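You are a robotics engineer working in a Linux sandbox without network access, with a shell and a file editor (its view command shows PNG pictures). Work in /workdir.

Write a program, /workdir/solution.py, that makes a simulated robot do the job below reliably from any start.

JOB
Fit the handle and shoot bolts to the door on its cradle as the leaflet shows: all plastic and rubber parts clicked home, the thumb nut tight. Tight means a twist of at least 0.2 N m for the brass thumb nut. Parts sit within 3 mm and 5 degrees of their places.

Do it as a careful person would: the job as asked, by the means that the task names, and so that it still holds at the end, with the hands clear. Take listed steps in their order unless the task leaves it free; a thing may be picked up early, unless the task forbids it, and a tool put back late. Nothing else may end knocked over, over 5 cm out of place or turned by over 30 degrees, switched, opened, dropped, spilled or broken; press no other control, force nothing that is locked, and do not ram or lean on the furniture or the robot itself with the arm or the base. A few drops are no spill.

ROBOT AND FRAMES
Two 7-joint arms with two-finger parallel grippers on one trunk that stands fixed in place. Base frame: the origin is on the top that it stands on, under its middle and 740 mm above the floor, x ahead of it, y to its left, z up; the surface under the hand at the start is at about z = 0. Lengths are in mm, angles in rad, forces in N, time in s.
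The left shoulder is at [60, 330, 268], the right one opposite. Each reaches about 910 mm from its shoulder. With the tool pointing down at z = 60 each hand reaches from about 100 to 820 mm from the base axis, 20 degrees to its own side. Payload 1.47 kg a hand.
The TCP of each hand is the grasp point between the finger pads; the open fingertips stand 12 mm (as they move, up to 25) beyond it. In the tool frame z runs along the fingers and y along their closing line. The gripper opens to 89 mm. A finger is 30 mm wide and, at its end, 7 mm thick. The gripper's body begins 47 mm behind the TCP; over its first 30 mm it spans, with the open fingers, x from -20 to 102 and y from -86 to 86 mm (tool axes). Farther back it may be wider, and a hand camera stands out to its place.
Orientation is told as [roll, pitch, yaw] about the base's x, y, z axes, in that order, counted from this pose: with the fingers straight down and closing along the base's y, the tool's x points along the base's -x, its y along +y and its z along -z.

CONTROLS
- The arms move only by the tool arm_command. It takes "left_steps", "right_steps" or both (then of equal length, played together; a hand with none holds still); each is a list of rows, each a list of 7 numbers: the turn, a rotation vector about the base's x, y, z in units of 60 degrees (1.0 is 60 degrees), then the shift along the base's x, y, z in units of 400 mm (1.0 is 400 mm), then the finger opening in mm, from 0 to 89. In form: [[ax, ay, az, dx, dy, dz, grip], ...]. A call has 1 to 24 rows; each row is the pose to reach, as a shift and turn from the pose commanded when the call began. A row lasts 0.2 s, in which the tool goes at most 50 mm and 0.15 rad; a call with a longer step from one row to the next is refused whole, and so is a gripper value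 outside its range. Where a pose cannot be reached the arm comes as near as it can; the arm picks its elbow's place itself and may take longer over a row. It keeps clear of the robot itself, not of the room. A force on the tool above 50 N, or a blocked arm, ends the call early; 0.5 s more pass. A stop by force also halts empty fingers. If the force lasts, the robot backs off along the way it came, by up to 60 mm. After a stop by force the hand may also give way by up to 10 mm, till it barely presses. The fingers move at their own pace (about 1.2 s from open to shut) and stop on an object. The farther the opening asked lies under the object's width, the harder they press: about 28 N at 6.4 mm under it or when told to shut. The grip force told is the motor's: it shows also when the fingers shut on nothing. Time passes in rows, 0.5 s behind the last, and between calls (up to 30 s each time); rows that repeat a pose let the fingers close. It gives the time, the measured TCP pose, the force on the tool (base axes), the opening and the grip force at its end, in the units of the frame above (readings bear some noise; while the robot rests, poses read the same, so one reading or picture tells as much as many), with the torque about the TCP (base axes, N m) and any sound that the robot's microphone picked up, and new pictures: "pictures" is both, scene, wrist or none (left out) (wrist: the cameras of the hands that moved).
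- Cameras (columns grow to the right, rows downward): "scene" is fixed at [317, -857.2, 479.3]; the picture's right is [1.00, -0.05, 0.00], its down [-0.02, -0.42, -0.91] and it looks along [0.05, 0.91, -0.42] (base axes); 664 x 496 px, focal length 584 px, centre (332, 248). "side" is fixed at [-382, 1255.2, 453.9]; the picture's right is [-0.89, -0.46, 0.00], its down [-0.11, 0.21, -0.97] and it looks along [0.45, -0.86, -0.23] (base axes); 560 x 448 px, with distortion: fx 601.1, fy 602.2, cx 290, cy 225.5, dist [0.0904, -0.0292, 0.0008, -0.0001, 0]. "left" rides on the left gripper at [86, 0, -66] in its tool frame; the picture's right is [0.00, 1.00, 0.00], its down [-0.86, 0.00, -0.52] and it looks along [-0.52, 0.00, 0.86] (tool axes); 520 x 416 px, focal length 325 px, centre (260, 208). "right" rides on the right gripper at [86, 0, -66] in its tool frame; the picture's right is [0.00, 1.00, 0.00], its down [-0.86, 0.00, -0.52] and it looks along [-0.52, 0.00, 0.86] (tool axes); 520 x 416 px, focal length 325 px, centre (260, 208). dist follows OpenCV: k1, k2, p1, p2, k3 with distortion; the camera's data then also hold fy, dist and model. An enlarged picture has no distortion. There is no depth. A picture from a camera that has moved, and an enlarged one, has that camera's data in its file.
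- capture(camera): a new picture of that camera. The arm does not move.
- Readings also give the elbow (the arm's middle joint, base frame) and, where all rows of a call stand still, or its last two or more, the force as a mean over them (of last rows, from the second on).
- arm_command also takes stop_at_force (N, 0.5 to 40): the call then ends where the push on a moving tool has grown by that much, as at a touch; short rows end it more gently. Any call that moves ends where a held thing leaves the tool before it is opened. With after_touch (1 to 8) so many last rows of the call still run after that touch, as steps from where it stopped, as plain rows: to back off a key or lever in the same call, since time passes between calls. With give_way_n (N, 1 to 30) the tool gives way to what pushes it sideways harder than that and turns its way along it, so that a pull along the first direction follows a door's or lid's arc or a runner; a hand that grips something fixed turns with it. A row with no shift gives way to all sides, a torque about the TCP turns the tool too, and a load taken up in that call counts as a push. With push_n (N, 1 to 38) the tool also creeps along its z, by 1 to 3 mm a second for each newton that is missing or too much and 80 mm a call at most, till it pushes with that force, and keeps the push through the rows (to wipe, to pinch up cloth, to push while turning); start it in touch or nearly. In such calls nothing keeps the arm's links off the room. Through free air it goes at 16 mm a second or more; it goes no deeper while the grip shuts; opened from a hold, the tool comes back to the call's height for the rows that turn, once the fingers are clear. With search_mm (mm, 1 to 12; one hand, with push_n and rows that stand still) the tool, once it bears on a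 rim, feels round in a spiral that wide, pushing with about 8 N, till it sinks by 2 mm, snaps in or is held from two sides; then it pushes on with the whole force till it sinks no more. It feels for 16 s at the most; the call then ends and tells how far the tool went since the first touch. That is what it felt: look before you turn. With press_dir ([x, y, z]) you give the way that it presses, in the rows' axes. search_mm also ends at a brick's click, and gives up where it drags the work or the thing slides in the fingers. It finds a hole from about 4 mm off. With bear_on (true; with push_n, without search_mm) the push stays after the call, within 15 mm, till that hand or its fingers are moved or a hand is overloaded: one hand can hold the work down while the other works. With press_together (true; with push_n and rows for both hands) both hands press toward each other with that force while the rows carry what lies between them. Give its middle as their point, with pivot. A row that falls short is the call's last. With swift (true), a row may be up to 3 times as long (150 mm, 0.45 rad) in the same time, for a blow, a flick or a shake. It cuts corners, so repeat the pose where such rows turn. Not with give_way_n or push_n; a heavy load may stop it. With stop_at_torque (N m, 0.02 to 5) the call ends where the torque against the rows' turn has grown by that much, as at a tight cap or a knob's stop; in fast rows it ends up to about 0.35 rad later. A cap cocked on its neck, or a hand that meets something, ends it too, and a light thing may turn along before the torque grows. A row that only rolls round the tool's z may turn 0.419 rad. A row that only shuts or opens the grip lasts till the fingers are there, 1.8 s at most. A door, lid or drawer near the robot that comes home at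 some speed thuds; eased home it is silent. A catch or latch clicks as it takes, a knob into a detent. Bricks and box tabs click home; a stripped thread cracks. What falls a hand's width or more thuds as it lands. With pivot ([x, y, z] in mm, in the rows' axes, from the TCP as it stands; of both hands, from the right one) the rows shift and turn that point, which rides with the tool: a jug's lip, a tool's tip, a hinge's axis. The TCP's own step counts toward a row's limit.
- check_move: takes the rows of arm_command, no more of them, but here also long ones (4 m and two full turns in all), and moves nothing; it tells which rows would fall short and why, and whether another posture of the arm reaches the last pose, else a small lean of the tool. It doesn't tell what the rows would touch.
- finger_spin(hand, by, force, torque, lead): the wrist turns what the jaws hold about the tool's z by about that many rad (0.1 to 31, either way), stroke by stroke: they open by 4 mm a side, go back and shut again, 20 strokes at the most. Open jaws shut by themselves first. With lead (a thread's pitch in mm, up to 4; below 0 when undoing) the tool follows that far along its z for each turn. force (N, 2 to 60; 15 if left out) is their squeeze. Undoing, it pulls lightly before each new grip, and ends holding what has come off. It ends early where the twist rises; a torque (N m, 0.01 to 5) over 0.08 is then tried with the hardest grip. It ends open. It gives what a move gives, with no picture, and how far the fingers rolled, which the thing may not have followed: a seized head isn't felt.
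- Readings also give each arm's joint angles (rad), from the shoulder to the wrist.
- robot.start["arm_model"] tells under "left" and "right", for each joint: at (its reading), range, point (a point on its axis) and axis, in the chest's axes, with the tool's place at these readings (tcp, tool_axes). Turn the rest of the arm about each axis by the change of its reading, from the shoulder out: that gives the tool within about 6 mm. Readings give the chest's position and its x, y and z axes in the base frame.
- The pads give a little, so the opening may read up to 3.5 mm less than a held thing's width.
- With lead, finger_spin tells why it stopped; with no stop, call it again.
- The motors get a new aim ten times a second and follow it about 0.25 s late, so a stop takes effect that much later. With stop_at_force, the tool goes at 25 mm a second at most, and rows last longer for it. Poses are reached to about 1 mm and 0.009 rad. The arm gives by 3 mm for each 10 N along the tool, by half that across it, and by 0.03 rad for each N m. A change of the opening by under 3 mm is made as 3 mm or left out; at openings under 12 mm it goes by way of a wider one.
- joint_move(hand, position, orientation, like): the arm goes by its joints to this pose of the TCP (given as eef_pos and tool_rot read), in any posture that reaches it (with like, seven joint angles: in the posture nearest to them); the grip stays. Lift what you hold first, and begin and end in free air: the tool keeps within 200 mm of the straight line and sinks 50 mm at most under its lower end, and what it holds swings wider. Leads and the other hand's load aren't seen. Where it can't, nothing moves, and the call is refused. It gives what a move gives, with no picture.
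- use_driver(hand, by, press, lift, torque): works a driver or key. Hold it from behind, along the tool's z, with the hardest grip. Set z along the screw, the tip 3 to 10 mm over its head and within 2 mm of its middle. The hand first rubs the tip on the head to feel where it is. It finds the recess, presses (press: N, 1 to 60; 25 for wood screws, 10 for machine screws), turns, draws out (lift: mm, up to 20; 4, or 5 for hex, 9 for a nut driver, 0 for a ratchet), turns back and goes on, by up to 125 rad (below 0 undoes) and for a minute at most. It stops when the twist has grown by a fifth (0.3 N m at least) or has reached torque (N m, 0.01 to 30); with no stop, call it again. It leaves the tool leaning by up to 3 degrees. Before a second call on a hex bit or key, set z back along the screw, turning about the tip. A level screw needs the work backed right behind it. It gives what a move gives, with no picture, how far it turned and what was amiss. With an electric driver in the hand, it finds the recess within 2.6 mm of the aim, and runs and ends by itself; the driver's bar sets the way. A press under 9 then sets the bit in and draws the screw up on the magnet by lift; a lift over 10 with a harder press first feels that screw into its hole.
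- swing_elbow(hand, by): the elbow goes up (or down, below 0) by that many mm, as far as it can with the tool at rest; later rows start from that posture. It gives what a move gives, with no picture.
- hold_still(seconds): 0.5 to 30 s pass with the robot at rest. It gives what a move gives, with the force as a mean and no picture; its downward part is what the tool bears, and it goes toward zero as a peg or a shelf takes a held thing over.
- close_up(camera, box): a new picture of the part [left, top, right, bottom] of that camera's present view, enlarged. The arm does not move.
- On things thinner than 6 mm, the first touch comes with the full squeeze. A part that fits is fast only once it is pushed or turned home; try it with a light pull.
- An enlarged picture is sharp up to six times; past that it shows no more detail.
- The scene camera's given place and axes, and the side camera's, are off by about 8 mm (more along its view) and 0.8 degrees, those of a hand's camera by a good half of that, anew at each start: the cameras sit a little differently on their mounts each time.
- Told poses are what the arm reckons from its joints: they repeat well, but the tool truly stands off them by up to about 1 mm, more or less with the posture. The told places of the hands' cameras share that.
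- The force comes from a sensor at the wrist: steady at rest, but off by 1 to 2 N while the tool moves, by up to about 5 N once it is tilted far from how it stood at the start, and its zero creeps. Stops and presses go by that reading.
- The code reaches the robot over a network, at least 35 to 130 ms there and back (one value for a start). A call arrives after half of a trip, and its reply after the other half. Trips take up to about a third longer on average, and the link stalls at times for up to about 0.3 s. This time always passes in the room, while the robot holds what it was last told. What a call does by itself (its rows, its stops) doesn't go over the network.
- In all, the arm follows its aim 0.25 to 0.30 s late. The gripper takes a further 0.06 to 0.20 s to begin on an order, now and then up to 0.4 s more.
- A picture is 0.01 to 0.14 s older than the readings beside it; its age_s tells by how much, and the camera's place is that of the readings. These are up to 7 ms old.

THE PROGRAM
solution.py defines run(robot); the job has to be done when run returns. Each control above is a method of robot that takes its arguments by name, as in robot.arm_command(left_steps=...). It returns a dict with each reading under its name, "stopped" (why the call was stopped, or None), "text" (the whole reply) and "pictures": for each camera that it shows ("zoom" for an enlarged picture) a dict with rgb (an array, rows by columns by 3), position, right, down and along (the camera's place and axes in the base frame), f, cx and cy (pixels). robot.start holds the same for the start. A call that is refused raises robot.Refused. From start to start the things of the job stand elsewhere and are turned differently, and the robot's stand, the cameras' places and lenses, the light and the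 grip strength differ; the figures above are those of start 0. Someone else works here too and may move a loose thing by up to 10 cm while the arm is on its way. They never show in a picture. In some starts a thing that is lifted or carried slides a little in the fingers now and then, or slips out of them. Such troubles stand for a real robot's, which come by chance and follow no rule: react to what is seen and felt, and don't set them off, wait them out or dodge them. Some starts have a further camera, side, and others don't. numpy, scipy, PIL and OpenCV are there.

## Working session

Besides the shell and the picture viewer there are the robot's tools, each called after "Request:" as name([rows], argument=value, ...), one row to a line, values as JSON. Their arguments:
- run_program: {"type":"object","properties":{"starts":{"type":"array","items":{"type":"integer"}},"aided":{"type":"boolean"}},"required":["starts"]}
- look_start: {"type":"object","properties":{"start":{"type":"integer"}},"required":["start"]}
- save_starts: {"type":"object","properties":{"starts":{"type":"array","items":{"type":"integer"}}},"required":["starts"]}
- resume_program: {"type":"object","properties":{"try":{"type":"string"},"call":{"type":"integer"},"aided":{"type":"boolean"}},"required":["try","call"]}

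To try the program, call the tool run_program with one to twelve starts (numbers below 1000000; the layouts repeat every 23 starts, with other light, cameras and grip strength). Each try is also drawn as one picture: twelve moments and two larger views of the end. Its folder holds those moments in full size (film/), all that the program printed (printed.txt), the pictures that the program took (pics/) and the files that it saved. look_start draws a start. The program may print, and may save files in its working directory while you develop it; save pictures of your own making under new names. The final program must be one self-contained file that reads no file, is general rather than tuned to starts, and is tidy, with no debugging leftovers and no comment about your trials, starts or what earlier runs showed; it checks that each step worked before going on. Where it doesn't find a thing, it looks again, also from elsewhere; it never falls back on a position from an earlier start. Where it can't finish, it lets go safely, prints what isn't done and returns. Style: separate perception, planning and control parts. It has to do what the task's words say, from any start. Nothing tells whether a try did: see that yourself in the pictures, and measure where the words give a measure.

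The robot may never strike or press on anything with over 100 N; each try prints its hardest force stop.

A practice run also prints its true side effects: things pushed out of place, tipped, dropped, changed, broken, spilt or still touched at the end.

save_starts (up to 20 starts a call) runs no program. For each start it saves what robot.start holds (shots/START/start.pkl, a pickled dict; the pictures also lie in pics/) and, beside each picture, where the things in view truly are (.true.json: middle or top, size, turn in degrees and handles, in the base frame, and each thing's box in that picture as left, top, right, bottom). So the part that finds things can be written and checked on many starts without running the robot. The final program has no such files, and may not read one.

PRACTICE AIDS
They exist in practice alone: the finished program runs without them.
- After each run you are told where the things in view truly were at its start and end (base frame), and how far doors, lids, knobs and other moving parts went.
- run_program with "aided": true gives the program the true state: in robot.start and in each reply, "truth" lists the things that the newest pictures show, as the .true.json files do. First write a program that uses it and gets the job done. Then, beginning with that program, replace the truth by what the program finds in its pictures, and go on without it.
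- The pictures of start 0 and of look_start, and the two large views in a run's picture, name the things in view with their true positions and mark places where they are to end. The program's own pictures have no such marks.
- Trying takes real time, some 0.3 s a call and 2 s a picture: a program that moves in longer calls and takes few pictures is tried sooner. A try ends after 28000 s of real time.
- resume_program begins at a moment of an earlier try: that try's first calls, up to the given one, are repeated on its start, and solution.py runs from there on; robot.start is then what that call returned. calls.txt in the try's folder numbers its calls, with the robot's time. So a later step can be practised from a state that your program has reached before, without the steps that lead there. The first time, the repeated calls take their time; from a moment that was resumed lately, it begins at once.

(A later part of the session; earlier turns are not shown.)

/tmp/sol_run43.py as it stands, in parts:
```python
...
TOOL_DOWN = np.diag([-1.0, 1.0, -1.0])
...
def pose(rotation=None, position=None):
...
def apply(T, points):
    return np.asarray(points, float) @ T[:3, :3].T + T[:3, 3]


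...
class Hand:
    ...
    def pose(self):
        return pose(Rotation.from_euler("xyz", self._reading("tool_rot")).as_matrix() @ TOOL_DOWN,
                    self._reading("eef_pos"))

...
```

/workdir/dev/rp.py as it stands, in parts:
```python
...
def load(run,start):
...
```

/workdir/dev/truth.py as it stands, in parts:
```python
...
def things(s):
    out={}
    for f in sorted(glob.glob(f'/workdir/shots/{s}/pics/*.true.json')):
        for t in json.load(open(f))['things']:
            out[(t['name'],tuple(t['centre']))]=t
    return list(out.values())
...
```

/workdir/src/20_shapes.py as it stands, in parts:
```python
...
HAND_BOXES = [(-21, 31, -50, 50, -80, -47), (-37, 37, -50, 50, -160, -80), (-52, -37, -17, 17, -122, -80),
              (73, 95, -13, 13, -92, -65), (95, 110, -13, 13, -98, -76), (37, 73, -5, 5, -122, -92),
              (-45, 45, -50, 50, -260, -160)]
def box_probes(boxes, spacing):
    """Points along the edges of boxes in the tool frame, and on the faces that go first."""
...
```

```bash
cd /workdir && cat src/70_job.py | tail -n +421
```

```text
                start = hand.pose if distance(hand.pose, tool) < 5 else tool
            hand.reach(start, stride=5, stop_at_force=5)
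            if dragging:
                hand.change_push(3 - max(hand.force[2], 0))
                start = hand.pose
                hand.move(shifted(start, shift), stride=3, stop_at_force=14)
            else:
                for _ in range(3):  # a part that sticks for a moment is pushed on
                    if not hand.move(shifted(start, shift + 3 * unit(shift)), stride=5, stop_at_force=6):
                        break
            part.pose = shifted(part.pose, (hand.pose - start)[:3, 3] * (1, 1, 0))
            hand.move(shifted(hand.pose, 4 * Z if dragging else -3 * unit(shift)))
            end = hand.pose
            hand.rise(HEADROOM)
            if distance(hand.pose, end) < HEADROOM - 15:  # an arm that can't rise here goes back the way it came
                for T in (end, shifted(end, (start - end)[:3, 3] * (1, 1, 0)), shifted(tool, HEADROOM * Z)):
                    hand.move(T, stride=30)
        except Trouble:
            self.failed.append((hand, tool))
            hand.rise(HEADROOM)
            raise
        finally:
            part.views = []
        return True

    def clear_away(self, part):
        """Carries or pushes aside a part that is in the way; tells whether there was a way to."""
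        if not (part.views or self.inspect(part)):
            return True
        if self.planner(part).journey(part)[1] is None:
            part.failures += 2
            return self.shove(part)
        self.carry(part)
        part.failures += 1
        return True

    def make_room(self, part, seats):
        """Helps a part that can't be taken: by moving aside a loose part near it or its goal, or by pushing it."""
        if part.failures == 1:
            part.views = []
            return
        places = np.array([part.middle] + [apply(seat.pose, part.kind.middle) for seat in seats[:1]])
        spans = {other: np.linalg.norm(places - other.middle, axis=1).min() - other.kind.radius
                 for other in self.bench.loose() if other is not part and other.failures < 2}
        near = sorted((other for other in spans if spans[other] < 70), key=spans.get)[:3]
        in_way = (other for other in near if part.failures > 4
                  or other.kind not in THIN_KINDS and self.planner(part, other).journey(part, seats)[1])
        if not (any(map(self.clear_away, in_way)) or self.shove(part) or any(map(self.clear_away, near))):
            part.views = []
            if part.failures > 4:
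                self.bench.dismiss(part)
            raise Trouble(f"no way was found to take the {part.kind.name}")


class Fitter(Worker):
    """Does the leaflet's steps."""

    CARE = 10.0

    def seat(self, x, y, z, release, anchor, perch=0.0, yaw=0.0):
        """A berth given in the frame of the door."""
        return Berth(self.bench.door.pose @ at(x, y, z, yaw), release, self.CARE, anchor, perch)

    def seat_under(self, part, berth):
        """A berth's pose as the views of a part show it, if they show the part at home or perched there."""
        kind = part.kind
        if np.linalg.norm(part.middle - apply(berth.pose, kind.middle)) > 15:
            return None
        seat = self.seat_in_sight(part, berth.pose, berth.anchor, part.views)
        sight = part.middle - part.views[0].eye  # a single view doesn't tell how far off the part is
        for height in (0, berth.perch):
            rise = np.clip(apply(seat, kind.middle)[2] + height - part.middle[2], -2.5, 2.5) * (len(part.views) == 1)
            if kind.misfit(shifted(part.pose, rise * sight / sight[2]), shifted(seat, height * Z)) < kind.tolerance:
                return seat
        return None

    def fit_part(self, kind, seats, fasten):
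        """Brings a part to the first of some seats and makes it fast there; gives the seat that it has filled."""
        self.rig.clicks, tries = 0, 0
        for _ in attempts(40, f"fitting a {kind.name}"):
            try:
                part, fast = self.find(kind, apply(seats[0].pose, kind.middle)), False
                berth = min(seats, key=lambda berth: distance(berth.pose, part.pose))
                seat = self.seat_under(part, berth)
                if seat is None or berth is not seats[0] or tries >= 2:
                    self.rig.clicks, tries = 0, 0
                    fast = not self.carry(part, seats) and seat is not None
                    if not fast:
                        continue
                tries += 1
                if fasten is None or fasten(part, berth._replace(pose=seat)) or (fast and kind is not NUT):
                    part.loose, part.pose = False, part.pose if kind is CRANK else kind.twin(seat, part.pose)
                    return berth
                part.views = []
            except SETBACKS as trouble:
                print(trouble)

    def fit_parts(self, kind, seats, fasten=None):
        """Fills some seats in their order. Those that are still free can hold a part while it is gripped anew."""
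        while seats:
            filled = self.fit_part(kind, seats, fasten)
            seats = [berth for berth in seats if berth is not filled]

    def bring_tips(self, part, point, gap, opening, leans):
        """Brings the fingertips over a point of a seated part. Gives the hand and the pose that touches it."""
        choice = self.planner(part).touch(point, gap, opening - gap, leans)
        if choice is None:
            raise Trouble(f"the fingers can't get at the {part.kind.name}")
        hand, tool = choice
        try:
            self.go(hand, shifted(tool, HEADROOM * Z))
        except Trouble:
            self.failed.append(choice)
            raise
        hand.jaws(opening)
        return choice

    def press(self, part, berth):
        """Presses a part home with the fingertips; tells whether it clicked."""
        point = apply(berth.pose, part.shape.solids.corners[:, 2].max() * Z)
        gap = 15.0 if part.kind is BUSH else 0.0
        hand, tool = self.bring_tips(part, point, gap, gap, np.radians((0,) if gap else (0, 8, -8, 16, -16)))
        hand.move(shifted(tool, (berth.perch + 3.5) * Z), stride=5, stop_at_force=5)
        if distance(hand.pose, tool) < berth.perch + 6:
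            for push in (13, 25, 37):
                hand.bear_down(6, push_n=push, give_way_n=2)
                if self.rig.clicks > 0:
                    break
            else:
                hand.change_push(43 - max(hand.force[2], 35))
            hand.change_push(-max(hand.force[2], 0))
        hand.rise(HEADROOM)
        if self.rig.clicks < 1:
            self.failed.append((hand, tool))
        return self.rig.clicks > 0

    def tighten(self, nut, berth):
        """Runs the nut down the stud; tells whether it then resists a twist of over 0.2 N m."""
        lowest = berth.pose[2, 3] + 4
        hand, tool = self.bring_tips(nut, np.r_[nut.pose[:2, 3], max(nut.pose[2, 3] + 4, lowest)], 24.8, 38.0, [0.0])
        hand.reach(tool, stride=5, stop_at_force=5)
        twist = 0.0
        for _ in range(7):
            reply = self.rig.call("finger_spin", hand=hand.name, by=31, force=20, torque=0.27, lead=1)
            hand.opening = hand.gap
            hand.move(shifted(hand.pose, max(lowest + fingertip(24.8) - hand.pose[2, 3], 0) * Z))
            if reply["stopped"] and "twist" in reply["stopped"]:
                twist = self.try_twist(hand)
                if twist > 0.215:
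                    break
        hand.rise(60)
        view = hand.look(apply(berth.pose, NUT.middle), 70)
        axis = pose(berth.pose[:3, :3], np.r_[berth.anchor.pose[:2, 3], berth.pose[2, 3]])
        seat = seat_as_seen(axis, berth.anchor, [view], self.others(nut, berth.anchor))
        found = fit(NUT.shape, seat, [view], (0.01, 0.01, 0.01, 0.3, 0.3, 4), (4, 2, 1, 0.5), self.others(nut))
        nut.pose = found.pose
        print(f"the thumb nut resists {twist:.2f} N m, {found.pose[2, 3] - seat[2, 3]:.1f} mm above its seat")
        return twist > 0.215 and found.pose[2, 3] - seat[2, 3] < 3.5

    def try_twist(self, hand):
        """Turns the nut on with the hardest grip, and gives the largest twist that it resisted."""
        opening, twists = hand.opening, []
        hand.jaws(0)
        rest = hand.twist
        for _ in range(4):
            self.rig.play({hand: [hand.pose @ at(yaw=0.012 * k) for k in (1, 2, 2)]})
            twists.append(abs(hand.twist - rest))
            if twists[-1] > 0.25:
                break
        hand.jaws(opening)
        return max(twists)

    # ---------------------------------------------------------------- the door

    def clear_cradle(self):
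        """Moves aside the loose parts that lie on the cradle or in the door."""
        bench = self.bench
        bench.scan(self.sweep([bench.cradle.pose[:3, 3]], 400), SMALL_KINDS)
        for _ in attempts(20, "clearing the cradle"):
            parts = [part for part in bench.loose() if lies_over(bench.cradle, part) or lies_over(bench.door, part)]
            if not parts:
                return
            try:
                if parts[0].views or self.inspect(parts[0]):
                    self.carry(parts[0])
            except SETBACKS as trouble:
                print(trouble)

    def fetch_boxed_in(self, seat):
        """Moves aside the parts beside the cradle that could hardly be taken once the door lies at its seat."""
        bench = self.bench

        def boxed_in(part):
            if part not in bench.things or bench.cradle.solids.clearance(part.middle[None])[0] > 130:
                return False
            planner = Planner(bench, self.hands, [part, bench.door], foreseen=DOOR.solids.placed(seat))
            return planner.picks(part.kind, part.pose).costs.min(initial=np.inf) > 9

        for part in bench.loose(SMALL_KINDS):
            for _ in range(8):
                try:
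                    if not boxed_in(part):
                        break
                    if part.views:
                        self.carry(part)
                    else:
                        self.inspect(part)
                except SETBACKS as trouble:
                    print(trouble)

    def nest_handle(self):
        """Puts the handle into its nest, or sees to it that it still lies there."""
        self.clear_cradle()
        for handle in self.bench.fitted(HANDLE):
            handle.loose, handle.views = True, []
        # Aimed at the tab by the spindle: one that met the lever's end would tilt the handle in the fingers.
        seat = self.bench.cradle.pose @ at(SPINDLE_X, 1.0, CRADLE_FLOOR, -PI / 2)
        self.fit_parts(HANDLE, [Berth(seat, 2.5, self.CARE, self.bench.cradle)])

    def see_door(self, first_heading):
        """The door's pose, from above its last known place."""
        bench, door = self.bench, self.bench.door
        others, middle, views = bench.solids([door]), door.pose[:3, 3], []
        for heading in (0, PI, PI / 2, -PI / 2):
            views += self.sweep([middle], 420, first_heading + heading)
            poses = [door.pose, shifted(door.pose, -middle[2] * Z)]
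            poses += [bench.cradle.pose @ at(z=CRADLE_TOP + height) for height in (0, 8)]
            poses += [find_door(view, middle * (1, 1, 0), 130, 130).pose for view in views[-1:]]
            found = best_fit(DOOR, poses, views[-1:], (0.05, 0.05, 0.05, 6, 6, 3), (6, 3, 1.5, 0.8), others)
            if found.score < 0.36 and len(views) > 1:
                found = find_fallen_door(views, middle, others)
            if found.score > (0.36 if len(views) < 3 else 0.28) and found.seen > 200:
                return found.pose
        raise Stuck("the door is lost from sight")

    def set_jaws(self, opening):
        for hand in self.hands:
            hand.opening = opening
        self.rig.play({hand: [hand.pose] for hand in self.hands})

    def grip_door(self, grips):
        """Shuts both hands on the door's wall, and gives their poses in the door's frame."""
        door, targets = self.bench.door, {}
        for hand in self.hands:
            found = fit(DOOR, door.pose, [hand.look(apply(hand.pose, (0, 0, 70)), 300)],
                        (0.003, 0.003, 0.01, 3, 3, 0.5), (4, 2, 1, 0.5), self.bench.solids([door]))
            planned, seen = door.pose @ grips[hand], found.pose @ grips[hand]
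            if found.score < 0.3 or distance(seen, planned) > 5:
                raise Trouble("the door is not where it was seen")
            targets[hand] = pose(planned[:3, :3], seen[:3, 3])
        if self.rig.move(targets, stride=5, stop_at_force=6):
            raise Trouble("the fingers met something on their way to the door")
        self.set_jaws(0)
        return {hand: inverse(door.pose) @ hand.pose for hand in self.hands}

    def move_door(self, grips, target, **options):
        """Takes the held door to a pose, and notes how far it has come; tells why it was stopped."""
        if not all(0.7 < hand.gap < 5 for hand in self.hands):
            raise Trouble("the fingers don't hold the door as they should")
        stopped = self.rig.move({hand: target @ grip for hand, grip in grips.items()}, **options)
        lag = np.mean([(hand.pose - target @ grip)[:3, 3] for hand, grip in grips.items()], axis=0)
        self.bench.door.pose = shifted(target, lag)
        return stopped

    def lift_door(self, grips, goal):
        """Takes the held door up and over to another place, where it clears the spindle."""
        start = self.bench.door.pose
        first, last = (shifted(T, (112 - apply(T, DOOR.solids.corners)[:, 2].min()) * Z) for T in (start, goal))
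        across = difference(last, first)
        shares = np.linspace(0, 1, int(np.linalg.norm(across[:3]) / 0.12) + 2)
        for waypoint in (shifted(start, 12 * Z), *(moved(first, share * across) for share in shares)):
            if self.move_door(grips, waypoint, stride=25):
                raise Trouble("the door slipped or met something on its way")

    def set_door_down(self):
        """Lowers the hands that still hold the door till it rests on something."""
        for _ in range(2):
            ends = {hand: shifted(hand.pose, (28 - hand.pose[2, 3]) * Z) for hand in self.hands if 0.7 < hand.gap < 12}
            if not ends or "left the tool" not in (self.rig.move(ends, stride=5, stop_at_force=6) or ""):
                return

    def carry_door(self, goal, home):
        """Lifts the door with both hands and lowers it at a goal. Where it catches on the spindle, it goes home."""
        door = self.bench.door
        grips = self.planner(door).door_grips([door.pose, goal, home])
        if grips is None:
            raise Trouble("no way was found to hold the door")
        for hand in sorted(self.hands, key=lambda hand: hand.parked):
            self.go(hand, shifted(door.pose @ grips[hand], 60 * Z), alone=False)
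        self.set_jaws(18)
        try:
            grips = self.grip_door(grips)
            self.lift_door(grips, goal)
            views = [hand.look(apply(hand.pose, (0, 0, 30)), 300) for hand in self.hands]
            above = door.pose
            found = fit(DOOR, above, views, (0.02, 0.02, 0.02, 3, 3, 3), (6, 3, 1.5, 0.8))
            if found.score > 0.35 and door_misfit(found.pose, above) > 2.5:
                grips = {hand: inverse(found.pose) @ hand.pose for hand in self.hands}
                self.move_door(grips, shifted(goal, (above - goal)[2, 3] * Z), stride=10)
            for _ in range(2):
                self.move_door(grips, shifted(goal, -Z), stride=4.5, stop_at_force=8)
            if door.pose[2, 3] > CRADLE_TOP + 10:
                self.lift_door(grips, home)
                self.move_door(grips, shifted(home, 20 * Z), stride=25)
                raise Trouble("the door caught on the spindle")
        except SETBACKS:
            self.set_door_down()
            raise
        finally:
            self.set_jaws(18)
            self.rig.move({hand: shifted(hand.pose, 70 * Z) for hand in self.hands}, stride=30)

    def lay_door(self):
        """Lays the door on the cradle. One that has come down elsewhere first goes back, to show the handle."""
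        door, seat = self.bench.door, self.bench.cradle.pose @ at(z=CRADLE_TOP)
        home = door.pose
        self.clear_cradle()
        self.fetch_boxed_in(seat)
        for attempt in attempts(12, "laying the door on the cradle"):
            door.pose = self.see_door(attempt // 3 * PI)
            if door_is_seated(door.pose, seat):
                door.pose = seat
                return
            misfit, on_bench = door_misfit(door.pose, seat), apply(door.pose, DOOR.solids.corners)[:, 2].max() < 32
            if on_bench:
                home = door.pose
                if attempt:
                    self.nest_handle()
            try:
                self.carry_door(seat if on_bench or misfit < 16 else home, home)
            except SETBACKS as trouble:
                print(trouble)

    # ---------------------------------------------------------------- the steps

    def steps(self):
        """The leaflet's steps in their order, each with what does it."""
        bench = self.bench

        def last(kind):
            return bench.fitted(kind)[-1]

        def hub(kind):
            return apply(inverse(bench.door.pose), last(kind).pose[:3, 3])[:2]

        def pin(side):
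            crank = CRANK.twin(last(CRANK).pose, bench.door.pose)
            return apply(inverse(bench.door.pose) @ crank, (20 * side, 0, 0))[:2]

        def bolts():
            for side in (-1, 1):
                x, y = pin(side)
                yaw = np.arctan2(-180 * side - y, SPINDLE_X + 20 * side - x)
                self.fit_parts(BOLT, [self.seat(x, y, BOSS_TOP, 4, last(CRANK), yaw=yaw)])

        def lay(kind, z, release, anchor):
            self.fit_parts(kind, [self.seat(*hub(anchor), z, release, last(anchor))])

        def click(kind, places, z, anchor):
            self.fit_parts(kind, [self.seat(*place, z, 2.5, anchor, perch=1.7) for place in places], self.press)

        def nut():
            self.fit_parts(NUT, [self.seat(*hub(CRANK), 33, 6.5, last(CRANK), perch=6)], self.tighten)

        return [("look at the bench", self.explore),
                ("put the handle into its nest", self.nest_handle),
                ("lay the door on the cradle", self.lay_door),
                ("click the bush home", lambda: click(BUSH, [hub(HANDLE)], 6, last(HANDLE))),
                ("put the crank on the spindle", lambda: lay(CRANK, 14, 0.5, HANDLE)),
                ("put the shoot bolts on their pins", bolts),
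                ("click the clips home", lambda: click(CLIP, [pin(-1), pin(1)], 22, last(CRANK))),
                ("click the bolt guides home", lambda: click(GUIDE, GUIDE_BOSSES, BOSS_TOP, bench.door)),
                ("put the washer on", lambda: lay(WASHER, 30, 3, CRANK)),
                ("tighten the thumb nut", nut),
                ("click the buffers home", lambda: click(BUFFER, BUFFER_BOSSES, 12, bench.door))]

    def work(self):
        """Does the steps; gives those that are not done."""
        steps = self.steps()
        try:
            while steps:
                steps[0][1]()
                print("done:", steps.pop(0)[0])
        except (Stuck, *SETBACKS) as trouble:
            print(trouble)
        for hand in self.hands:
            try:
                if self.load and self.load[0] is hand:
                    self.recover(hand)
                self.park(hand)
            except SETBACKS as trouble:
                print(trouble)
        return [name for name, _ in steps]


def run(robot):
    undone = Fitter(robot).work()
    print("NOT DONE: " + "; ".join(undone) if undone else "All steps are done.")
```

```bash
cd /workdir && grep -n "def robot_room" -A60 src/20_shapes.py; grep -n "LEAFLET" src/*.py; cat dev/rp.py; ls runs/046_start43 | grep -v '^f[0-9]'; head -40 runs/046_start43/out.txt | cut -c1-220
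```

```text
118:def robot_room():
119-    """The arms' columns, the trunk and the wall behind the bench."""
120-    s = Shape().cylinder(48, 0, 110).box(-120, 0, -28, 28, 0, 120).box(752, 940, -1250, 1250, 0, 900)
121-    s.box(-150, 14, -22, 22, 0, 250).box(-200, -22, -22, 22, 0, 620)
122-    for y in (-330, 330):
123-        s.cylinder(66, 0, 16, 60, y).cylinder(50, 16, 300, 60, y).box(-60, 60, y - 30, y + 30, 0, 70)
124-    return s.solids
125-
126-
127-def handle_shape():
128-    s = Shape(2.0).box(-11.9, 79.8, -8.9, 8.9, 0, 9.5).cylinder(8, 9.5, 37, edges="sides")
129-    s.spacing = 1.3
130-    s.cylinder(17.1, 37, 39.7, edges="top").cylinder(6, 39.7, 52, edges="foot sides")
131-    s.box(-4, 4, -4, 4, 52, 68, "top sides").cylinder(3, 68, 85, edges="sides")
132-    return s.cone(3, 85, 2, 86, edges="top")
133-
134-
135-def bush_shape():
136-    s = Shape(1.0).cylinder(13, 0.3, 7.7).circle(6.25, 7.7)
137-    return s.cylinder(9, -5, 0.3, edges="foot sides").circle(6.25, -5)
138-
139-
140-def crank_shape():
141-    plate = [(-27, -7), (-10, -13), (10, -13), (27, -7), (27, 7), (10, 13), (-10, 13), (-27, 7)]
142-    s = Shape(1.2).prism(plate, 0, 4).box(-9, 9, -9, 9, 4, 16)
143-    s.outline(rectangle(-4.25, 4.25, -4.25, 4.25), 16).outline(rectangle(-4.25, 4.25, -4.25, 4.25), 0)
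144-    for x in (-20, 20):
145-        s.cylinder(3, 4, 15.5, x, 0, "sides", 12).cone(3, 15.5, 2, 16.5, x, 0, "top sides", 12)
146-    return s
147-
148-
149-def bolt_shape():
150-    s = Shape(3.0).prism(BOLT_OUTLINE, 0, 3.8)
151-    s.spacing = 0.6
152-    return s.circle(3.35, 3.8).circle(3.35, 0)
153-
154-
155-def bolt_ends_shape():
156-    """The shoot bolt, with only those edges that tell its ends apart."""
157-    s = Shape(0.6).prism(BOLT_OUTLINE, 0, 3.8, "")
158-    for z, k in itertools.product((0, 3.8), (0, 2, 3, 4)):
159-        s.line((*BOLT_OUTLINE[k - 1], z), (*BOLT_OUTLINE[k], z))
160-    return s.circle(3.35, 3.8).circle(3.35, 0)
161-
162-
163-def clip_shape():
164-    return Shape(0.7).cylinder(7, 0, CLIP_WALL).cone(7, CLIP_WALL, 4.5, 11.6, edges="").circle(3, 0)
165-
166-
167-def guide_shape():
168-    s = Shape(1.0).box(-18.8, 18.8, -6.8, 6.8, 4.5, 12.8, "top sides")
169-    s.line((-7, -6.8, 4.5), (7, -6.8, 4.5)).line((-7, 6.8, 4.5), (7, 6.8, 4.5))
170-    for k in (-1, 1):
171-        s.box(6.9 * k, 19 * k, -7, 7, 0, 4.5, "foot sides")
172-        s.cylinder(2.5, -6, 0, 13 * k, 0, "sides", 12).cone(1.5, -7, 2.5, -6, 13 * k, 0, "foot sides", 12)
173-    return s
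174-
175-
176-def washer_shape():
177-    return Shape(0.8).cylinder(11, 0.3, 2.7).circle(3.4, 2.7).circle(3.4, 0.3)
178-
src/20_shapes.py:270:RACK, STOCKED_RACK, LEAFLET, OTHER_KIT = rack_shape(), stocked_rack_shape(), leaflet_shape(), other_kit_shape()
src/35_bench.py:328:            found = find_flat(LEAFLET, views, centre, 90, half_y, np.arange(-3, 4) * 0.04, cell=4.0)
src/35_bench.py:329:            self.foreign += LEAFLET.solids.placed(found.pose if found.score > 0.3 else at(530, centre[1]))
"""replay of a run with its own solution.py; load(run,start) -> (namespace, go)"""
import glob,io,contextlib,sys
import lib
def load(run,start):
    d=glob.glob('/workdir/runs/%03d_start%s'%(run,start))[0]
    text=open(d+'/solution.py').read(); text=text[:text.index('\nVERBOSE=True')]
    ns={'__name__':'replayed'}; exec(compile(text,'old','exec'),ns)
    rp=lib.Replay(lib.readlog(run,start)); ns['RP']=rp
    def go():
        try: ns['run'](rp)
        except rp.End as e: print('END',e)
    return ns,go
calls.txt
film
film.png
log.pkl
out.txt
pics
printed.txt
solution.py
#1 t2.1 joint  l 446.9,376.1,369.0 0.031,-0.037,0.644 F0.0,-0.3,0.0 g88.8/0  
#2 t4.0 joint  l 399.7,619.0,359.3 0.035,-0.038,1.218 F0.0,-0.4,0.4 g88.8/0  
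#3 t6.5 joint  l 170.5,825.2,330.0 0.005,0.0,1.833 F0.3,0.0,-0.3 g88.8/0  
#4 t8.4 joint  r 446.9,-439.3,333.5 0.019,-0.113,-1.345 F0.0,-0.1,0.2 g88.8/0  
#5 t10.3 joint  r 366.2,-662.8,352.0 0.084,-0.089,-2.702 F-0.2,-0.2,-0.2 g88.8/0  
#6 t12.9 joint  r 171.4,-824.3,329.9 0.0,-0.002,2.355 F0.1,-0.3,0.0 g88.8/0  
#7 t15.1 joint  r 465.9,-515.0,365.3 -0.248,0.122,-2.009 F-0.2,0.0,0.1 g88.8/0  
#8 t17.9 joint  r 393.2,-149.8,418.5 0.002,0.55,0.0 F0.2,-0.5,-0.1 g88.8/0  
  > find_door [440.0 -150.0 0.0 y0.0 t0.0] = Fit([397.7 103.0 -0.9 y-0.6 t0.6] s0.80 n618) f001_find_door
#13 t20.9 arm_c  r 393.3,-149.7,418.4 0.002,0.55,0.0 F0.1,-0.4,0.0 g0.0/23  
== calibrate right [397.7 103.0 -0.9 y-0.6 t0.6]
#14 t22.7 joint  r 370.1,96.6,229.7 -0.001,0.251,0.262 F-0.1,-0.3,0.2 g0.0/22  
  > find_door [397.7 103.0 -0.0 y0.0 t0.0] = Fit([398.1 105.9 1.6 y-0.7 t0.3] s0.68 n747) f002_find_door
#16 t27.3 joint  r 422.3,116.8,229.7 0.004,0.251,-2.613 F0.0,0.0,0.2 g0.0/22  
  > find_door [397.7 103.0 -0.0 y0.0 t0.0] = Fit([392.7 107.6 2.0 y-0.8 t0.7] s0.66 n738) f003_find_door
#18 t29.9 joint  r 373.5,195.4,211.4 -0.002,-0.049,-1.306 F0.1,-0.1,0.3 g0.0/23  
  > find_door [397.7 103.0 -0.0 y0.0 t0.0] = Fit([394.0 104.7 2.6 y-0.9 t0.0] s0.78 n478) f004_find_door
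#20 t34.6 joint  r 397.4,8.2,211.2 0.002,-0.049,1.571 F0.2,-0.3,0.4 g0.0/22  
  > find_door [397.7 103.0 -0.0 y0.0 t0.0] = Fit([397.0 108.8 2.2 y-0.7 t0.3] s0.79 n503) f005_find_door
  > fit [395.3 107.0 0.0 y-0.3 t0.0] = Fit([395.3 107.0 -0.0 y-0.3 t0.0] s0.68 n749) f006_fit
  > fit [395.3 107.0 0.0 y-0.3 t0.0] = Fit([395.4 107.2 0.1 y-0.3 t0.1] s0.65 n741) f007_fit
  > fit [395.3 107.0 0.0 y-0.3 t0.0] = Fit([395.2 106.8 0.2 y-0.4 t0.0] s0.78 n479) f008_fit
  > fit [395.3 107.0 0.0 y-0.3 t0.0] = Fit([395.2 107.2 -0.1 y-0.3 t0.1] s0.78 n522) f009_fit
  > fit [395.3 107.1 0.0 y-0.5 t0.0] = Fit([395.3 107.1 -0.0 y-0.5 t0.0] s0.68 n753) f010_fit
  > fit [395.3 107.1 0.0 y-0.5 t0.0] = Fit([395.5 107.3 0.1 y-0.6 t0.1] s0.65 n741) f011_fit
  > fit [395.3 107.1 0.0 y-0.5 t0.0] = Fit([395.2 106.9 0.2 y-0.6 t0.0] s0.78 n476) f012_fit
  > fit [395.3 107.1 0.0 y-0.5 t0.0] = Fit([395.1 107.2 -0.1 y-0.5 t0.1] s0.78 n523) f013_fit
  > fit [395.3 107.1 0.0 y-0.6 t0.0] = Fit([395.3 107.1 -0.0 y-0.6 t0.0] s0.68 n753) f014_fit
  > fit [395.3 107.1 0.0 y-0.6 t0.0] = Fit([395.5 107.3 0.1 y-0.6 t0.1] s0.65 n741) f015_fit
  > fit [395.3 107.1 0.0 y-0.6 t0.0] = Fit([395.2 106.9 0.2 y-0.7 t0.0] s0.78 n476) f016_fit
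  > fit [395.3 107.1 0.0 y-0.6 t0.0] = Fit([395.1 107.1 -0.1 y-0.6 t0.1] s0.78 n524) f017_fit
  > fit [395.3 107.1 0.0 y-0.6 t0.0] = Fit([395.3 107.1 -0.0 y-0.6 t0.0] s0.68 n753) f018_fit
  > fit [395.3 107.1 0.0 y-0.6 t0.0] = Fit([395.5 107.2 0.1 y-0.7 t0.1] s0.65 n741) f019_fit
  > fit [395.3 107.1 0.0 y-0.6 t0.0] = Fit([395.2 106.9 0.2 y-0.7 t0.0] s0.78 n476) f020_fit
  > fit [395.3 107.1 0.0 y-0.6 t0.0] = Fit([395.1 107.1 -0.1 y-0.6 t0.1] s0.78 n524) f021_fit
  mount [-0.02  0.28  0.01] [ 0.23 -2.82  0.99] [395.3 107.1 0.0 y-0.7 t0.0] spread 0.24
  < calibrate [395.3 107.1 0.0 y-0.7 t0.0] 1.8s
#22 t38.0 joint  r 367.1,-341.7,418.3 0.002,0.548,0.525 F0.3,-0.3,0.3 g0.0/22  
#27 t41.4 arm_c  l 170.2,825.5,330.0 0.005,0.0,1.833 F0.0,0.0,0.2 g0.0/18  
== calibrate left [395.3 107.1 0.0 y-0.7 t0.0]
```

```bash
cd /workdir && sed -n 195,314p src/20_shapes.py; grep -n "find_flat\|find_neigh" runs/046_start43/out.txt | cut -c1-220; cat dev/truth.py | head -30; cat dev/show.py
```

```text
BLUE = Colour((-1, -1, 0), (-2, -2, -2), (-0.08, -0.22, 2))
BRASS = Colour((-1.8, 1.8, 0), (-0.15, 0.36, -2), (0.42, 2, 2))
BLACK = Colour((-0.5, -0.5, -1), (-0.2, -0.25, -3), (0.22, 0.22, -0.1))
PALE = Colour((-1.3, -1.3, 0.9), (-0.15, -0.2, -0.45), (0.17, 0.2, 3))
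DARK = Colour((0, 0, 0), (-0.3, -0.35, -3), (0.1, 0.1, 1))


class Kind:
    """A sort of part. folds tells how often it repeats about its z (0 if it is round).

    rests lists how it can lie, the usual way first: the direction that then points down,
    in degrees from its -z and round its z.
    """

    def __init__(self, name, count, shape, colour, folds, rests, pinches, reversible=False):
        self.name, self.count, self.shape, self.colour = name, count, shape, colour
        self.folds, self.pinches = folds, pinches
        corners = shape.solids.corners
        self.middle = (corners.min(axis=0) + corners.max(axis=0)) / 2
        self.radius = float(np.linalg.norm(corners - self.middle, axis=1).max())
        self.tolerance = 2.3 + 0.02 * self.radius  # how well the pictures tell the place of its far ends
        self.rests = [self.lying(*np.radians(rest)) for rest in rests]
        self.twins = [at(yaw=2 * PI * k / (folds or 24)) for k in range(folds or 24)]
        self.faces = [np.eye(4)] + reversible * [pose(turn(PI * X), 2 * self.middle[2] * Z)]

    def lying(self, tilt, azimuth):
        """The pose of the part on a level ground, with its middle over the origin."""
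        down = (np.sin(tilt) * np.cos(azimuth), np.sin(tilt) * np.sin(azimuth), -np.cos(tilt))
        return self.grounded(align(down, -Z))

    def grounded(self, R):
        """The same for a part that is turned by R."""
        return pose(R, -np.r_[(R @ self.middle)[:2], (self.shape.solids.corners @ R[2]).min()])

    def spun(self, T, step):
        """A pose, turned about the vertical through the origin in every way that looks different."""
        folds = self.folds if abs(T[2, 2]) > 0.999 else 1
        return [at(yaw=a) @ T for a in np.arange(0, 2 * PI / folds - 1e-6, step)] if folds else [T]

    def twin(self, T, like):
        """Of the poses that come to the same as T, the one turned most like another."""
        twins = [T @ face @ twin for face in self.faces for twin in self.twins]
        T = max(twins, key=lambda twin: (twin[:3, :3] * like[:3, :3]).sum())
        return T if self.folds else pose(align(like[:3, 2], T[:3, 2]) @ like[:3, :3], T[:3, 3])

    def misfit(self, T, seat):
        """How far any point of the part is from its place."""
        corners = self.shape.solids.corners
        return float(np.linalg.norm(apply(self.twin(T, seat), corners) - apply(seat, corners), axis=1).max())


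HANDLE = Kind("handle", 1, handle_shape(), PALE, 1, [(0, 0), (78, 90), (78, -90), (82, 180), (135, 0)],
              [Pinch((0, 0, 60), X, 8, 4, 8), Pinch((0, 0, 60), Y, 8, 4, 8, cost=1.5)])
BUSH = Kind("bush", 1, bush_shape(), PALE, 0, [(0, 0), (90, 90), (53, 90), (180, 90)],
            [Pinch((0, 0, 4), X, 26, 0, 3.7), Pinch((0, 0, 1.35), Z, 12.7, 6, 6, X)])
CRANK = Kind("crank", 1, crank_shape(), BRASS, 2, [(0, 0), (108, 90), (110, 0), (180, 0)],
             [Pinch((0, 0, 10), Y, 18, 9, 6), Pinch((0, 0, 2), Y, 26, 10, 2), Pinch((0, 0, 2), X, 54, 7, 2),
              Pinch((0, 0, 9.7), X, 46, 0, 5.7)])
BOLT = Kind("shoot bolt", 2, bolt_shape(), DARK, 1, [(0, 0)],
            [Pinch((62, 0, 1.9), turn(a * X) @ Y, 12, 5, 1.9, turn(a * X) @ Z) for a in (0, 0.14, -0.14)], True)
CLIP = Kind("clip", 2, clip_shape(), RED, 0, [(0, 0), (90, 90), (180, 90)],
            [Pinch((0, 0, 5), X, 14, 0, 4.8), Pinch((0, 0, 5.8), Z, 11.6, 4, 4, X)])
GUIDE = Kind("bolt guide", 4, guide_shape(), BLUE, 2, [(90, 90), (180, 0), (0, 0), (90, 0), (50, 90)],
             [Pinch((0, 0, 8.6), Y, 13.8, 12, 4.2), Pinch((0, 0, 6.4), X, 38, 6.8, 6.4),
              Pinch((13, 0, 2.9), Z, 19.8, 3, 2, Y)])
WASHER = Kind("washer", 1, washer_shape(), PALE, 0, [(0, 0)], [Pinch((0, 0, 1.5), X, 22, 0, 1.2)], True)
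NUT = Kind("thumb nut", 1, nut_shape(), BRASS, 0, [(0, 0), (90, 90), (180, 90)],
           [Pinch((0, 0, 8), X, 24.8, 0, 4.6), Pinch((0, 0, 6.3), Z, 12.6, 5, 5, X)])
BUFFER = Kind("buffer", 2, buffer_shape(), BLACK, 0, [(90, 90), (180, 90), (0, 0), (50, 90), (135, 90)],
              [Pinch((0, 0, 7.5), X, 16, 0, 7.5), Pinch((0, 0, -3), X, 7, 0, 2.8), Pinch((0, 0, 5), Z, 24, 3, 3, X)])
SMALL_KINDS = [CRANK, GUIDE, CLIP, NUT, BUSH, WASHER, BUFFER]
LONG_KINDS = [HANDLE, BOLT]
THIN_KINDS = [WASHER, BOLT]
KINDS = SMALL_KINDS + LONG_KINDS
DOOR, CRADLE, BOARD, BOLT_ENDS = door_shape(), cradle_shape(), board_shape(), bolt_ends_shape()
RACK, STOCKED_RACK, LEAFLET, OTHER_KIT = rack_shape(), stocked_rack_shape(), leaflet_shape(), other_kit_shape()
TRUNK_PLATE = Shape().box(0, 76, -28, 28, 85, 120).solids  # the fingers can reach under it


def fingertip(gap):
    """How far the fingertips stand beyond the TCP at this opening."""
    return np.sqrt(55.0 ** 2 - (gap / 2 - 9) ** 2) - 29.3


def finger_boxes(gap, sweep=0.0):
    """The fingers, then their links, as boxes in the tool frame; sweep adds what opening them covers."""
    tip, boxes = fingertip(gap), []
    for half_width, y0, y1, z0, z1 in ((13, 0, 7, -1.1, 0), (15, 0, 7, -3, -1.1), (16, 0, 7, -39, -3),
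                                       (8, 7, 13.5, -40, -9), (15, 2, 19, -66, -39), (7, 19, 35, -70, -47),
                                       (7, 35, 51, -84, -60)):
        for k in (-1, 1):
            sides = sorted((k * (gap / 2 + y0), k * (gap / 2 + y1 + sweep / 2)))
            boxes.append((-half_width, half_width, *sides, tip + z0, tip + z1))
    return boxes


HAND_BOXES = [(-21, 31, -50, 50, -80, -47), (-37, 37, -50, 50, -160, -80), (-52, -37, -17, 17, -122, -80),
              (73, 95, -13, 13, -92, -65), (95, 110, -13, 13, -98, -76), (37, 73, -5, 5, -122, -92),
              (-45, 45, -50, 50, -260, -160)]


def box_probes(boxes, spacing):
    """Points along the edges of boxes in the tool frame, and on the faces that go first."""
    probes = []
    for limits in boxes:
        axes = [np.linspace(low, high, int(np.ceil((high - low) / spacing)) + 1)
                for low, high in zip(limits[::2], limits[1::2])]
        points = np.stack(np.meshgrid(*axes), axis=-1).reshape(-1, 3)
        outermost = (points == limits[::2]) | (points == limits[1::2])
        probes.append(points[(outermost.sum(axis=1) > 1) | (points[:, 2] == limits[5])])
    return np.vstack(probes)


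def finger_solids(gap):
    s = Shape()
    for limits in finger_boxes(gap):
        s.box(*limits, edges="")
    return s.solids


import json,glob,pickle,numpy as np
def things(s):
    out={}
    for f in sorted(glob.glob(f'/workdir/shots/{s}/pics/*.true.json')):
        for t in json.load(open(f))['things']:
            out[(t['name'],tuple(t['centre']))]=t
    return list(out.values())
if __name__=='__main__':
    by={}
    for s in range(20):
        d=pickle.load(open(f'/workdir/shots/{s}/start.pkl','rb'))
        T=things(s)
        print(s,len(T),'L',d['left_eef_pos'],d['left_tool_rot'],'R',d['right_eef_pos'],d['right_tool_rot'],list(d['pictures']),d['pictures']['scene']['position'],d['pictures']['left']['f'],d['pictures']['left']['rgb'].shape, d['chest position'])
        for t in T: by.setdefault(t['name'],[]).append((s,t))
    for n,l in by.items():
        print(n,set(tuple(t['size']) for s,t in l), set(k for s,t in l for k in t))
        print('   ',' '.join(f"{s}:({t['centre'][0]:.0f},{t['centre'][1]:.0f},{t['centre'][2]:.0f} y{t['yaw']:.0f} t{t['tilt']})" for s,t in l))
"""show.py RUN START n n n ...: sheet of overlay frames -> /tmp/a.png"""
from PIL import Image
import glob,sys
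run,start=int(sys.argv[1]),sys.argv[2]
ims=[Image.open(glob.glob('/workdir/runs/%03d_start%s/f%03d_*'%(run,start,int(k)))[0]).resize((416,333)) for k in sys.argv[3:]]
c=min(len(ims),3 if len(ims)!=4 else 2); r=-(-len(ims)//c)
s=Image.new('RGB',(416*c,333*r))
for k,i in enumerate(ims): s.paste(i,((k%c)*416,(k//c)*333))
s.save('/tmp/a.png')
```

View /workdir/runs/046_start43/film.png

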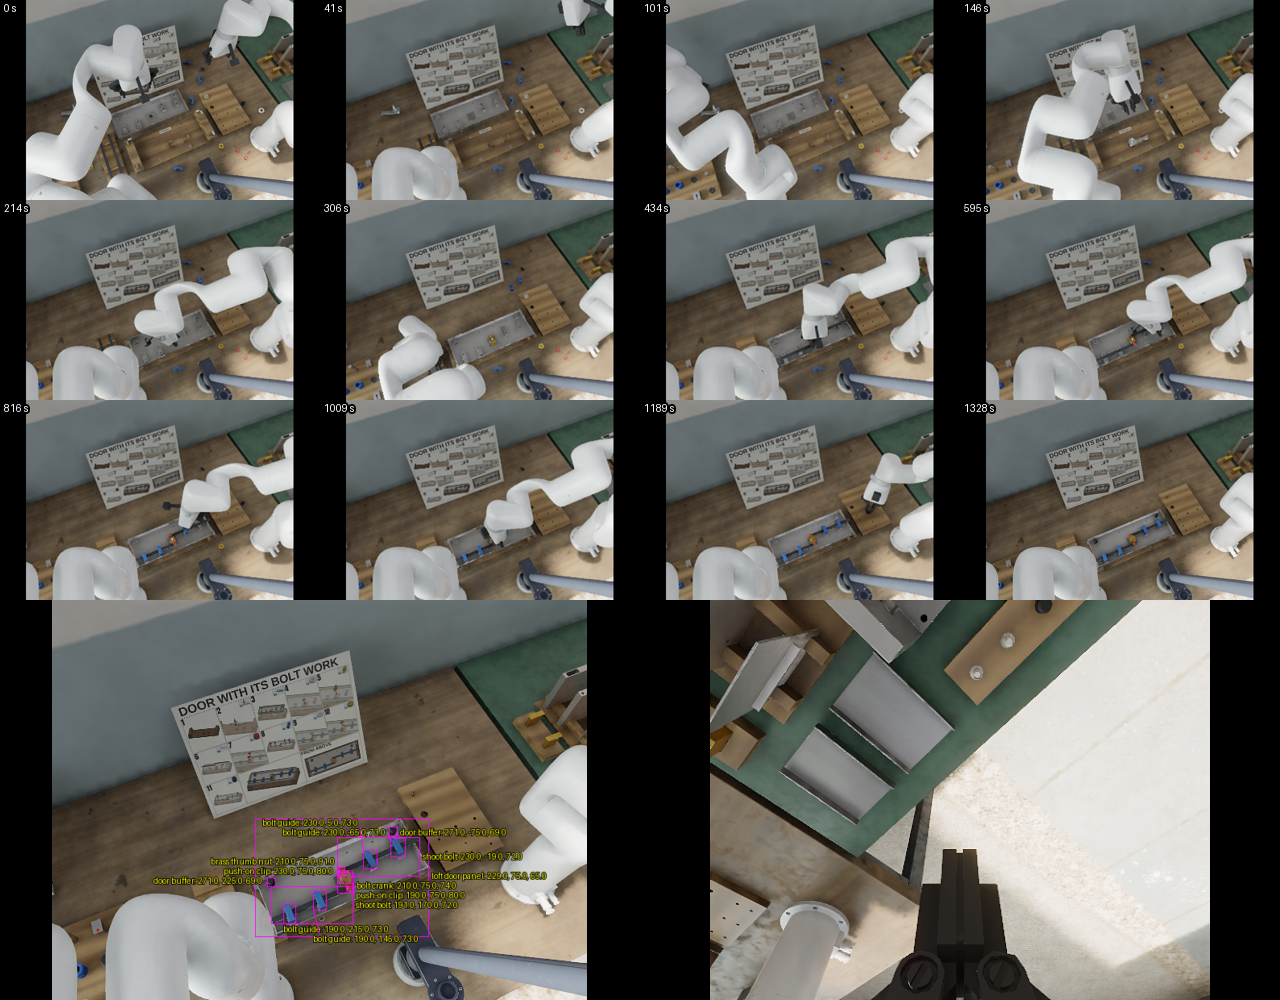

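```bash
cd /workdir && sed -n 60,117p src/20_shapes.py; cat > /tmp/r1.py <<'E'
import sys; sys.path.insert(0,'/workdir/dev')
import rp, numpy as np
ns,go=rp.load(46,43)
ff=ns['find_flat']
class Done(BaseException): pass
def f2(shape,*a,**k):
    r=ff(shape,*a,**k)
    name=[n for n,v in ns.items() if v is shape][0]
    print(name,a[1],np.round(r.pose[:3,3],1),round(np.degrees(ns['yaw_of'](r.pose)),1),round(r.score,2),r.seen)
    if name=='STOCKED_RACK':
        import pickle
        raise Done
    return r
ns['find_flat']=f2
try: go()
except Done: pass
E
cd dev && time python /tmp/r1.py
```

```text
    s.box(SPINDLE_X - 20, SPINDLE_X + 20, -20, 20, 2, 6, "top")
    s.spacing = 1.5
    return s.circle(9, 6, SPINDLE_X, 0)


def board_shape():
    s = Shape(6.0).box(-120, 120, -80, 80, 0, BOARD_TOP, "top")
    s.spacing = 1.2
    for x, y in GUIDE_STANDS:
        s.circle(2.8, BOARD_TOP, x - 13, y).circle(2.8, BOARD_TOP, x + 13, y)
    for x, y in BUFFER_STANDS:
        s.circle(3.7, BOARD_TOP, x, y)
    s.circle(9.2, BOARD_TOP, 30, 54)
    return s.cylinder(6, BOARD_TOP, 21, *WASHER_PEG, "", 8).cylinder(2.6, 21, 31, *WASHER_PEG, "", 8)


def rack_shape():
    s = Shape(4.0).box(-105, 105, -44.2, 44.2, 0, 7, "top")
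    for x in (-60, 60):
        s.box(x - 4, x + 4, -42.3, 42.3, 7, RACK_TOP, "top")
    return s


def stocked_rack_shape():
    """The rack with the shoot bolts on it."""
    s = rack_shape()
    for y in RACK_ROWS:
        s.box(-101.5, 101.5, y - 6, y + 6, RACK_TOP, RACK_TOP + 3.8, "top")
    return s


def leaflet_shape():
    face = Shape(6.0).outline(rectangle(0, 297, -210, 210), 0)
    stand = Shape().prism([(0, 0), (200, 0), (148.5, 257.2)], -210, 210, "")
    return Shape().join(face, pose(turn(-PI / 3 * Y))).join(stand, pose(np.c_[X, Z, -Y]))


def other_kit_shape():
    """The kit board of the next work place."""
    return Shape(4.0).box(-108, 108, -116, 116, 0, 30, "top")


def other_kit_room():
    """That board, with the room that the things on and behind it take."""
    s = other_kit_shape().box(-95, 95, -100, 0, 0, 64).box(-100, 100, 0, 116, 0, 108)
    return s.box(-115, 125, 116, 700, 0, 80).solids


def next_bench_room():
    """The room that the things on the bench to the right take, with y counted from the cradle."""
    return Shape().box(140, 760, -1500, -610, 0, 85).box(280, 760, -1500, -710, 0, 165).solids


def unexplored_room():
    """The room that things may take on a bench not yet seen."""
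    return Shape().box(-150, 900, -1250, 1250, 0, 165).box(520, 900, -1250, 1250, 0, 265).solids


CRADLE (280, np.float64(106.95699520977348), 0) [225.1  74.2   0. ] 0.3 0.47 2605
LEAFLET (570, np.float64(34.23593380323719), 0) [499.6  79.5   0.1] -0.8 0.6 277
LEAFLET (540, np.float64(874.2359338032372), 0) [564.3 634.6   0. ] -6.1 0.15 100
OTHER_KIT (np.float64(255.14395593172478), np.float64(674.2359338032372), 0) [262.6 624.6   0.1] 0.3 0.62 223
BOARD (np.float64(245.14395593172478), np.float64(-245.76406619676283), 0) [ 269.9 -240.7   -0.1] -0.1 0.64 881
STOCKED_RACK (330, np.float64(384.2359338032372), 0) [268.7 348.6   0.1] -0.9 0.59 839
real	0m8.084s
user	0m11.111s
sys	0m0.444s
```

```bash
cd /workdir && cat > /tmp/r2.py <<'E'
import sys; sys.path.insert(0,'/workdir/dev')
import rp, numpy as np
ns,go=rp.load(46,43)
globals().update(ns)
for p,r in (((609.9,130.7,310.5),(0.084,0.18,-2.91)),((615.5,174.8,313.4),(0.087,0.201,-2.745)),((620.7,215.5,315.3),(0.091,0.199,-2.603))):
    T=pose(Rotation.from_euler("xyz",r).as_matrix()@TOOL_DOWN,p)
    for b in HAND_BOXES[1:]:
        P=apply(T,box_probes([b],5.0)); k=P[:,0].argmax(); print(np.round(P[k]),end=' ')
    print()
E
cd dev && python /tmp/r2.py; cd ..; ls shots; python - <<'E'
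import sys; sys.path.insert(0,'/workdir/dev')
import truth
for s in range(23):
    try: T=truth.things(s)
    except Exception as e: print(s,e); continue
    print(s,[(t['name'][:14],[round(v) for v in t['centre']]) for t in T if any(k in t['name'] for k in ('door panel','leaflet','cradle','wall'))])
print(sorted({t['name'] for s in range(20) for t in truth.things(s)}))
E
```

```text
[641.  94. 400.] [563. 109. 384.] [691. 142. 392.] [703. 146. 406.] [663. 146. 414.] [633.  99. 480.] 
[650. 143. 403.] [571. 145. 386.] [692. 199. 397.] [703. 205. 411.] [663. 198. 418.] [640. 146. 483.] 
[659. 189. 405.] [581. 180. 388.] [693. 251. 399.] [703. 258. 412.] [665. 246. 420.] [649. 191. 485.] 
0
1
10
11
12
13
14
15
16
17
18
19
2
20
21
22
3
4
5
6
7
8
9
0 [('loft door pane', [448, 110, 13])]
1 [('loft door pane', [445, -166, 13])]
2 [('loft door pane', [444, 34, 13])]
3 [('loft door pane', [445, 77, 13])]
4 [('loft door pane', [446, -357, 13])]
5 [('loft door pane', [454, -348, 13])]
6 [('loft door pane', [449, 23, 13])]
7 [('loft door pane', [444, 142, 13])]
8 [('loft door pane', [453, -408, 13])]
9 [('loft door pane', [451, -93, 13])]
10 [('loft door pane', [455, -334, 13])]
11 [('loft door pane', [456, -44, 13])]
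12 [('loft door pane', [454, 125, 13])]
13 [('loft door pane', [447, -173, 13])]
14 [('loft door pane', [452, 65, 13])]
15 [('loft door pane', [449, 114, 13])]
16 [('loft door pane', [455, -366, 13])]
17 [('loft door pane', [459, 128, 13])]
18 [('loft door pane', [454, -375, 13])]
19 [('loft door pane', [439, 151, 13])]
20 [('loft door pane', [399, 107, 13])]
21 [('loft door pane', [445, -172, 13])]
22 [('loft door pane', [435, 48, 13])]
['bolt crank', 'bolt guide', 'brass thumb nut', 'door buffer', 'door handle', 'loft door panel', 'push-on clip', 'shoot bolt', 'spindle bush', 'spindle washer']
```

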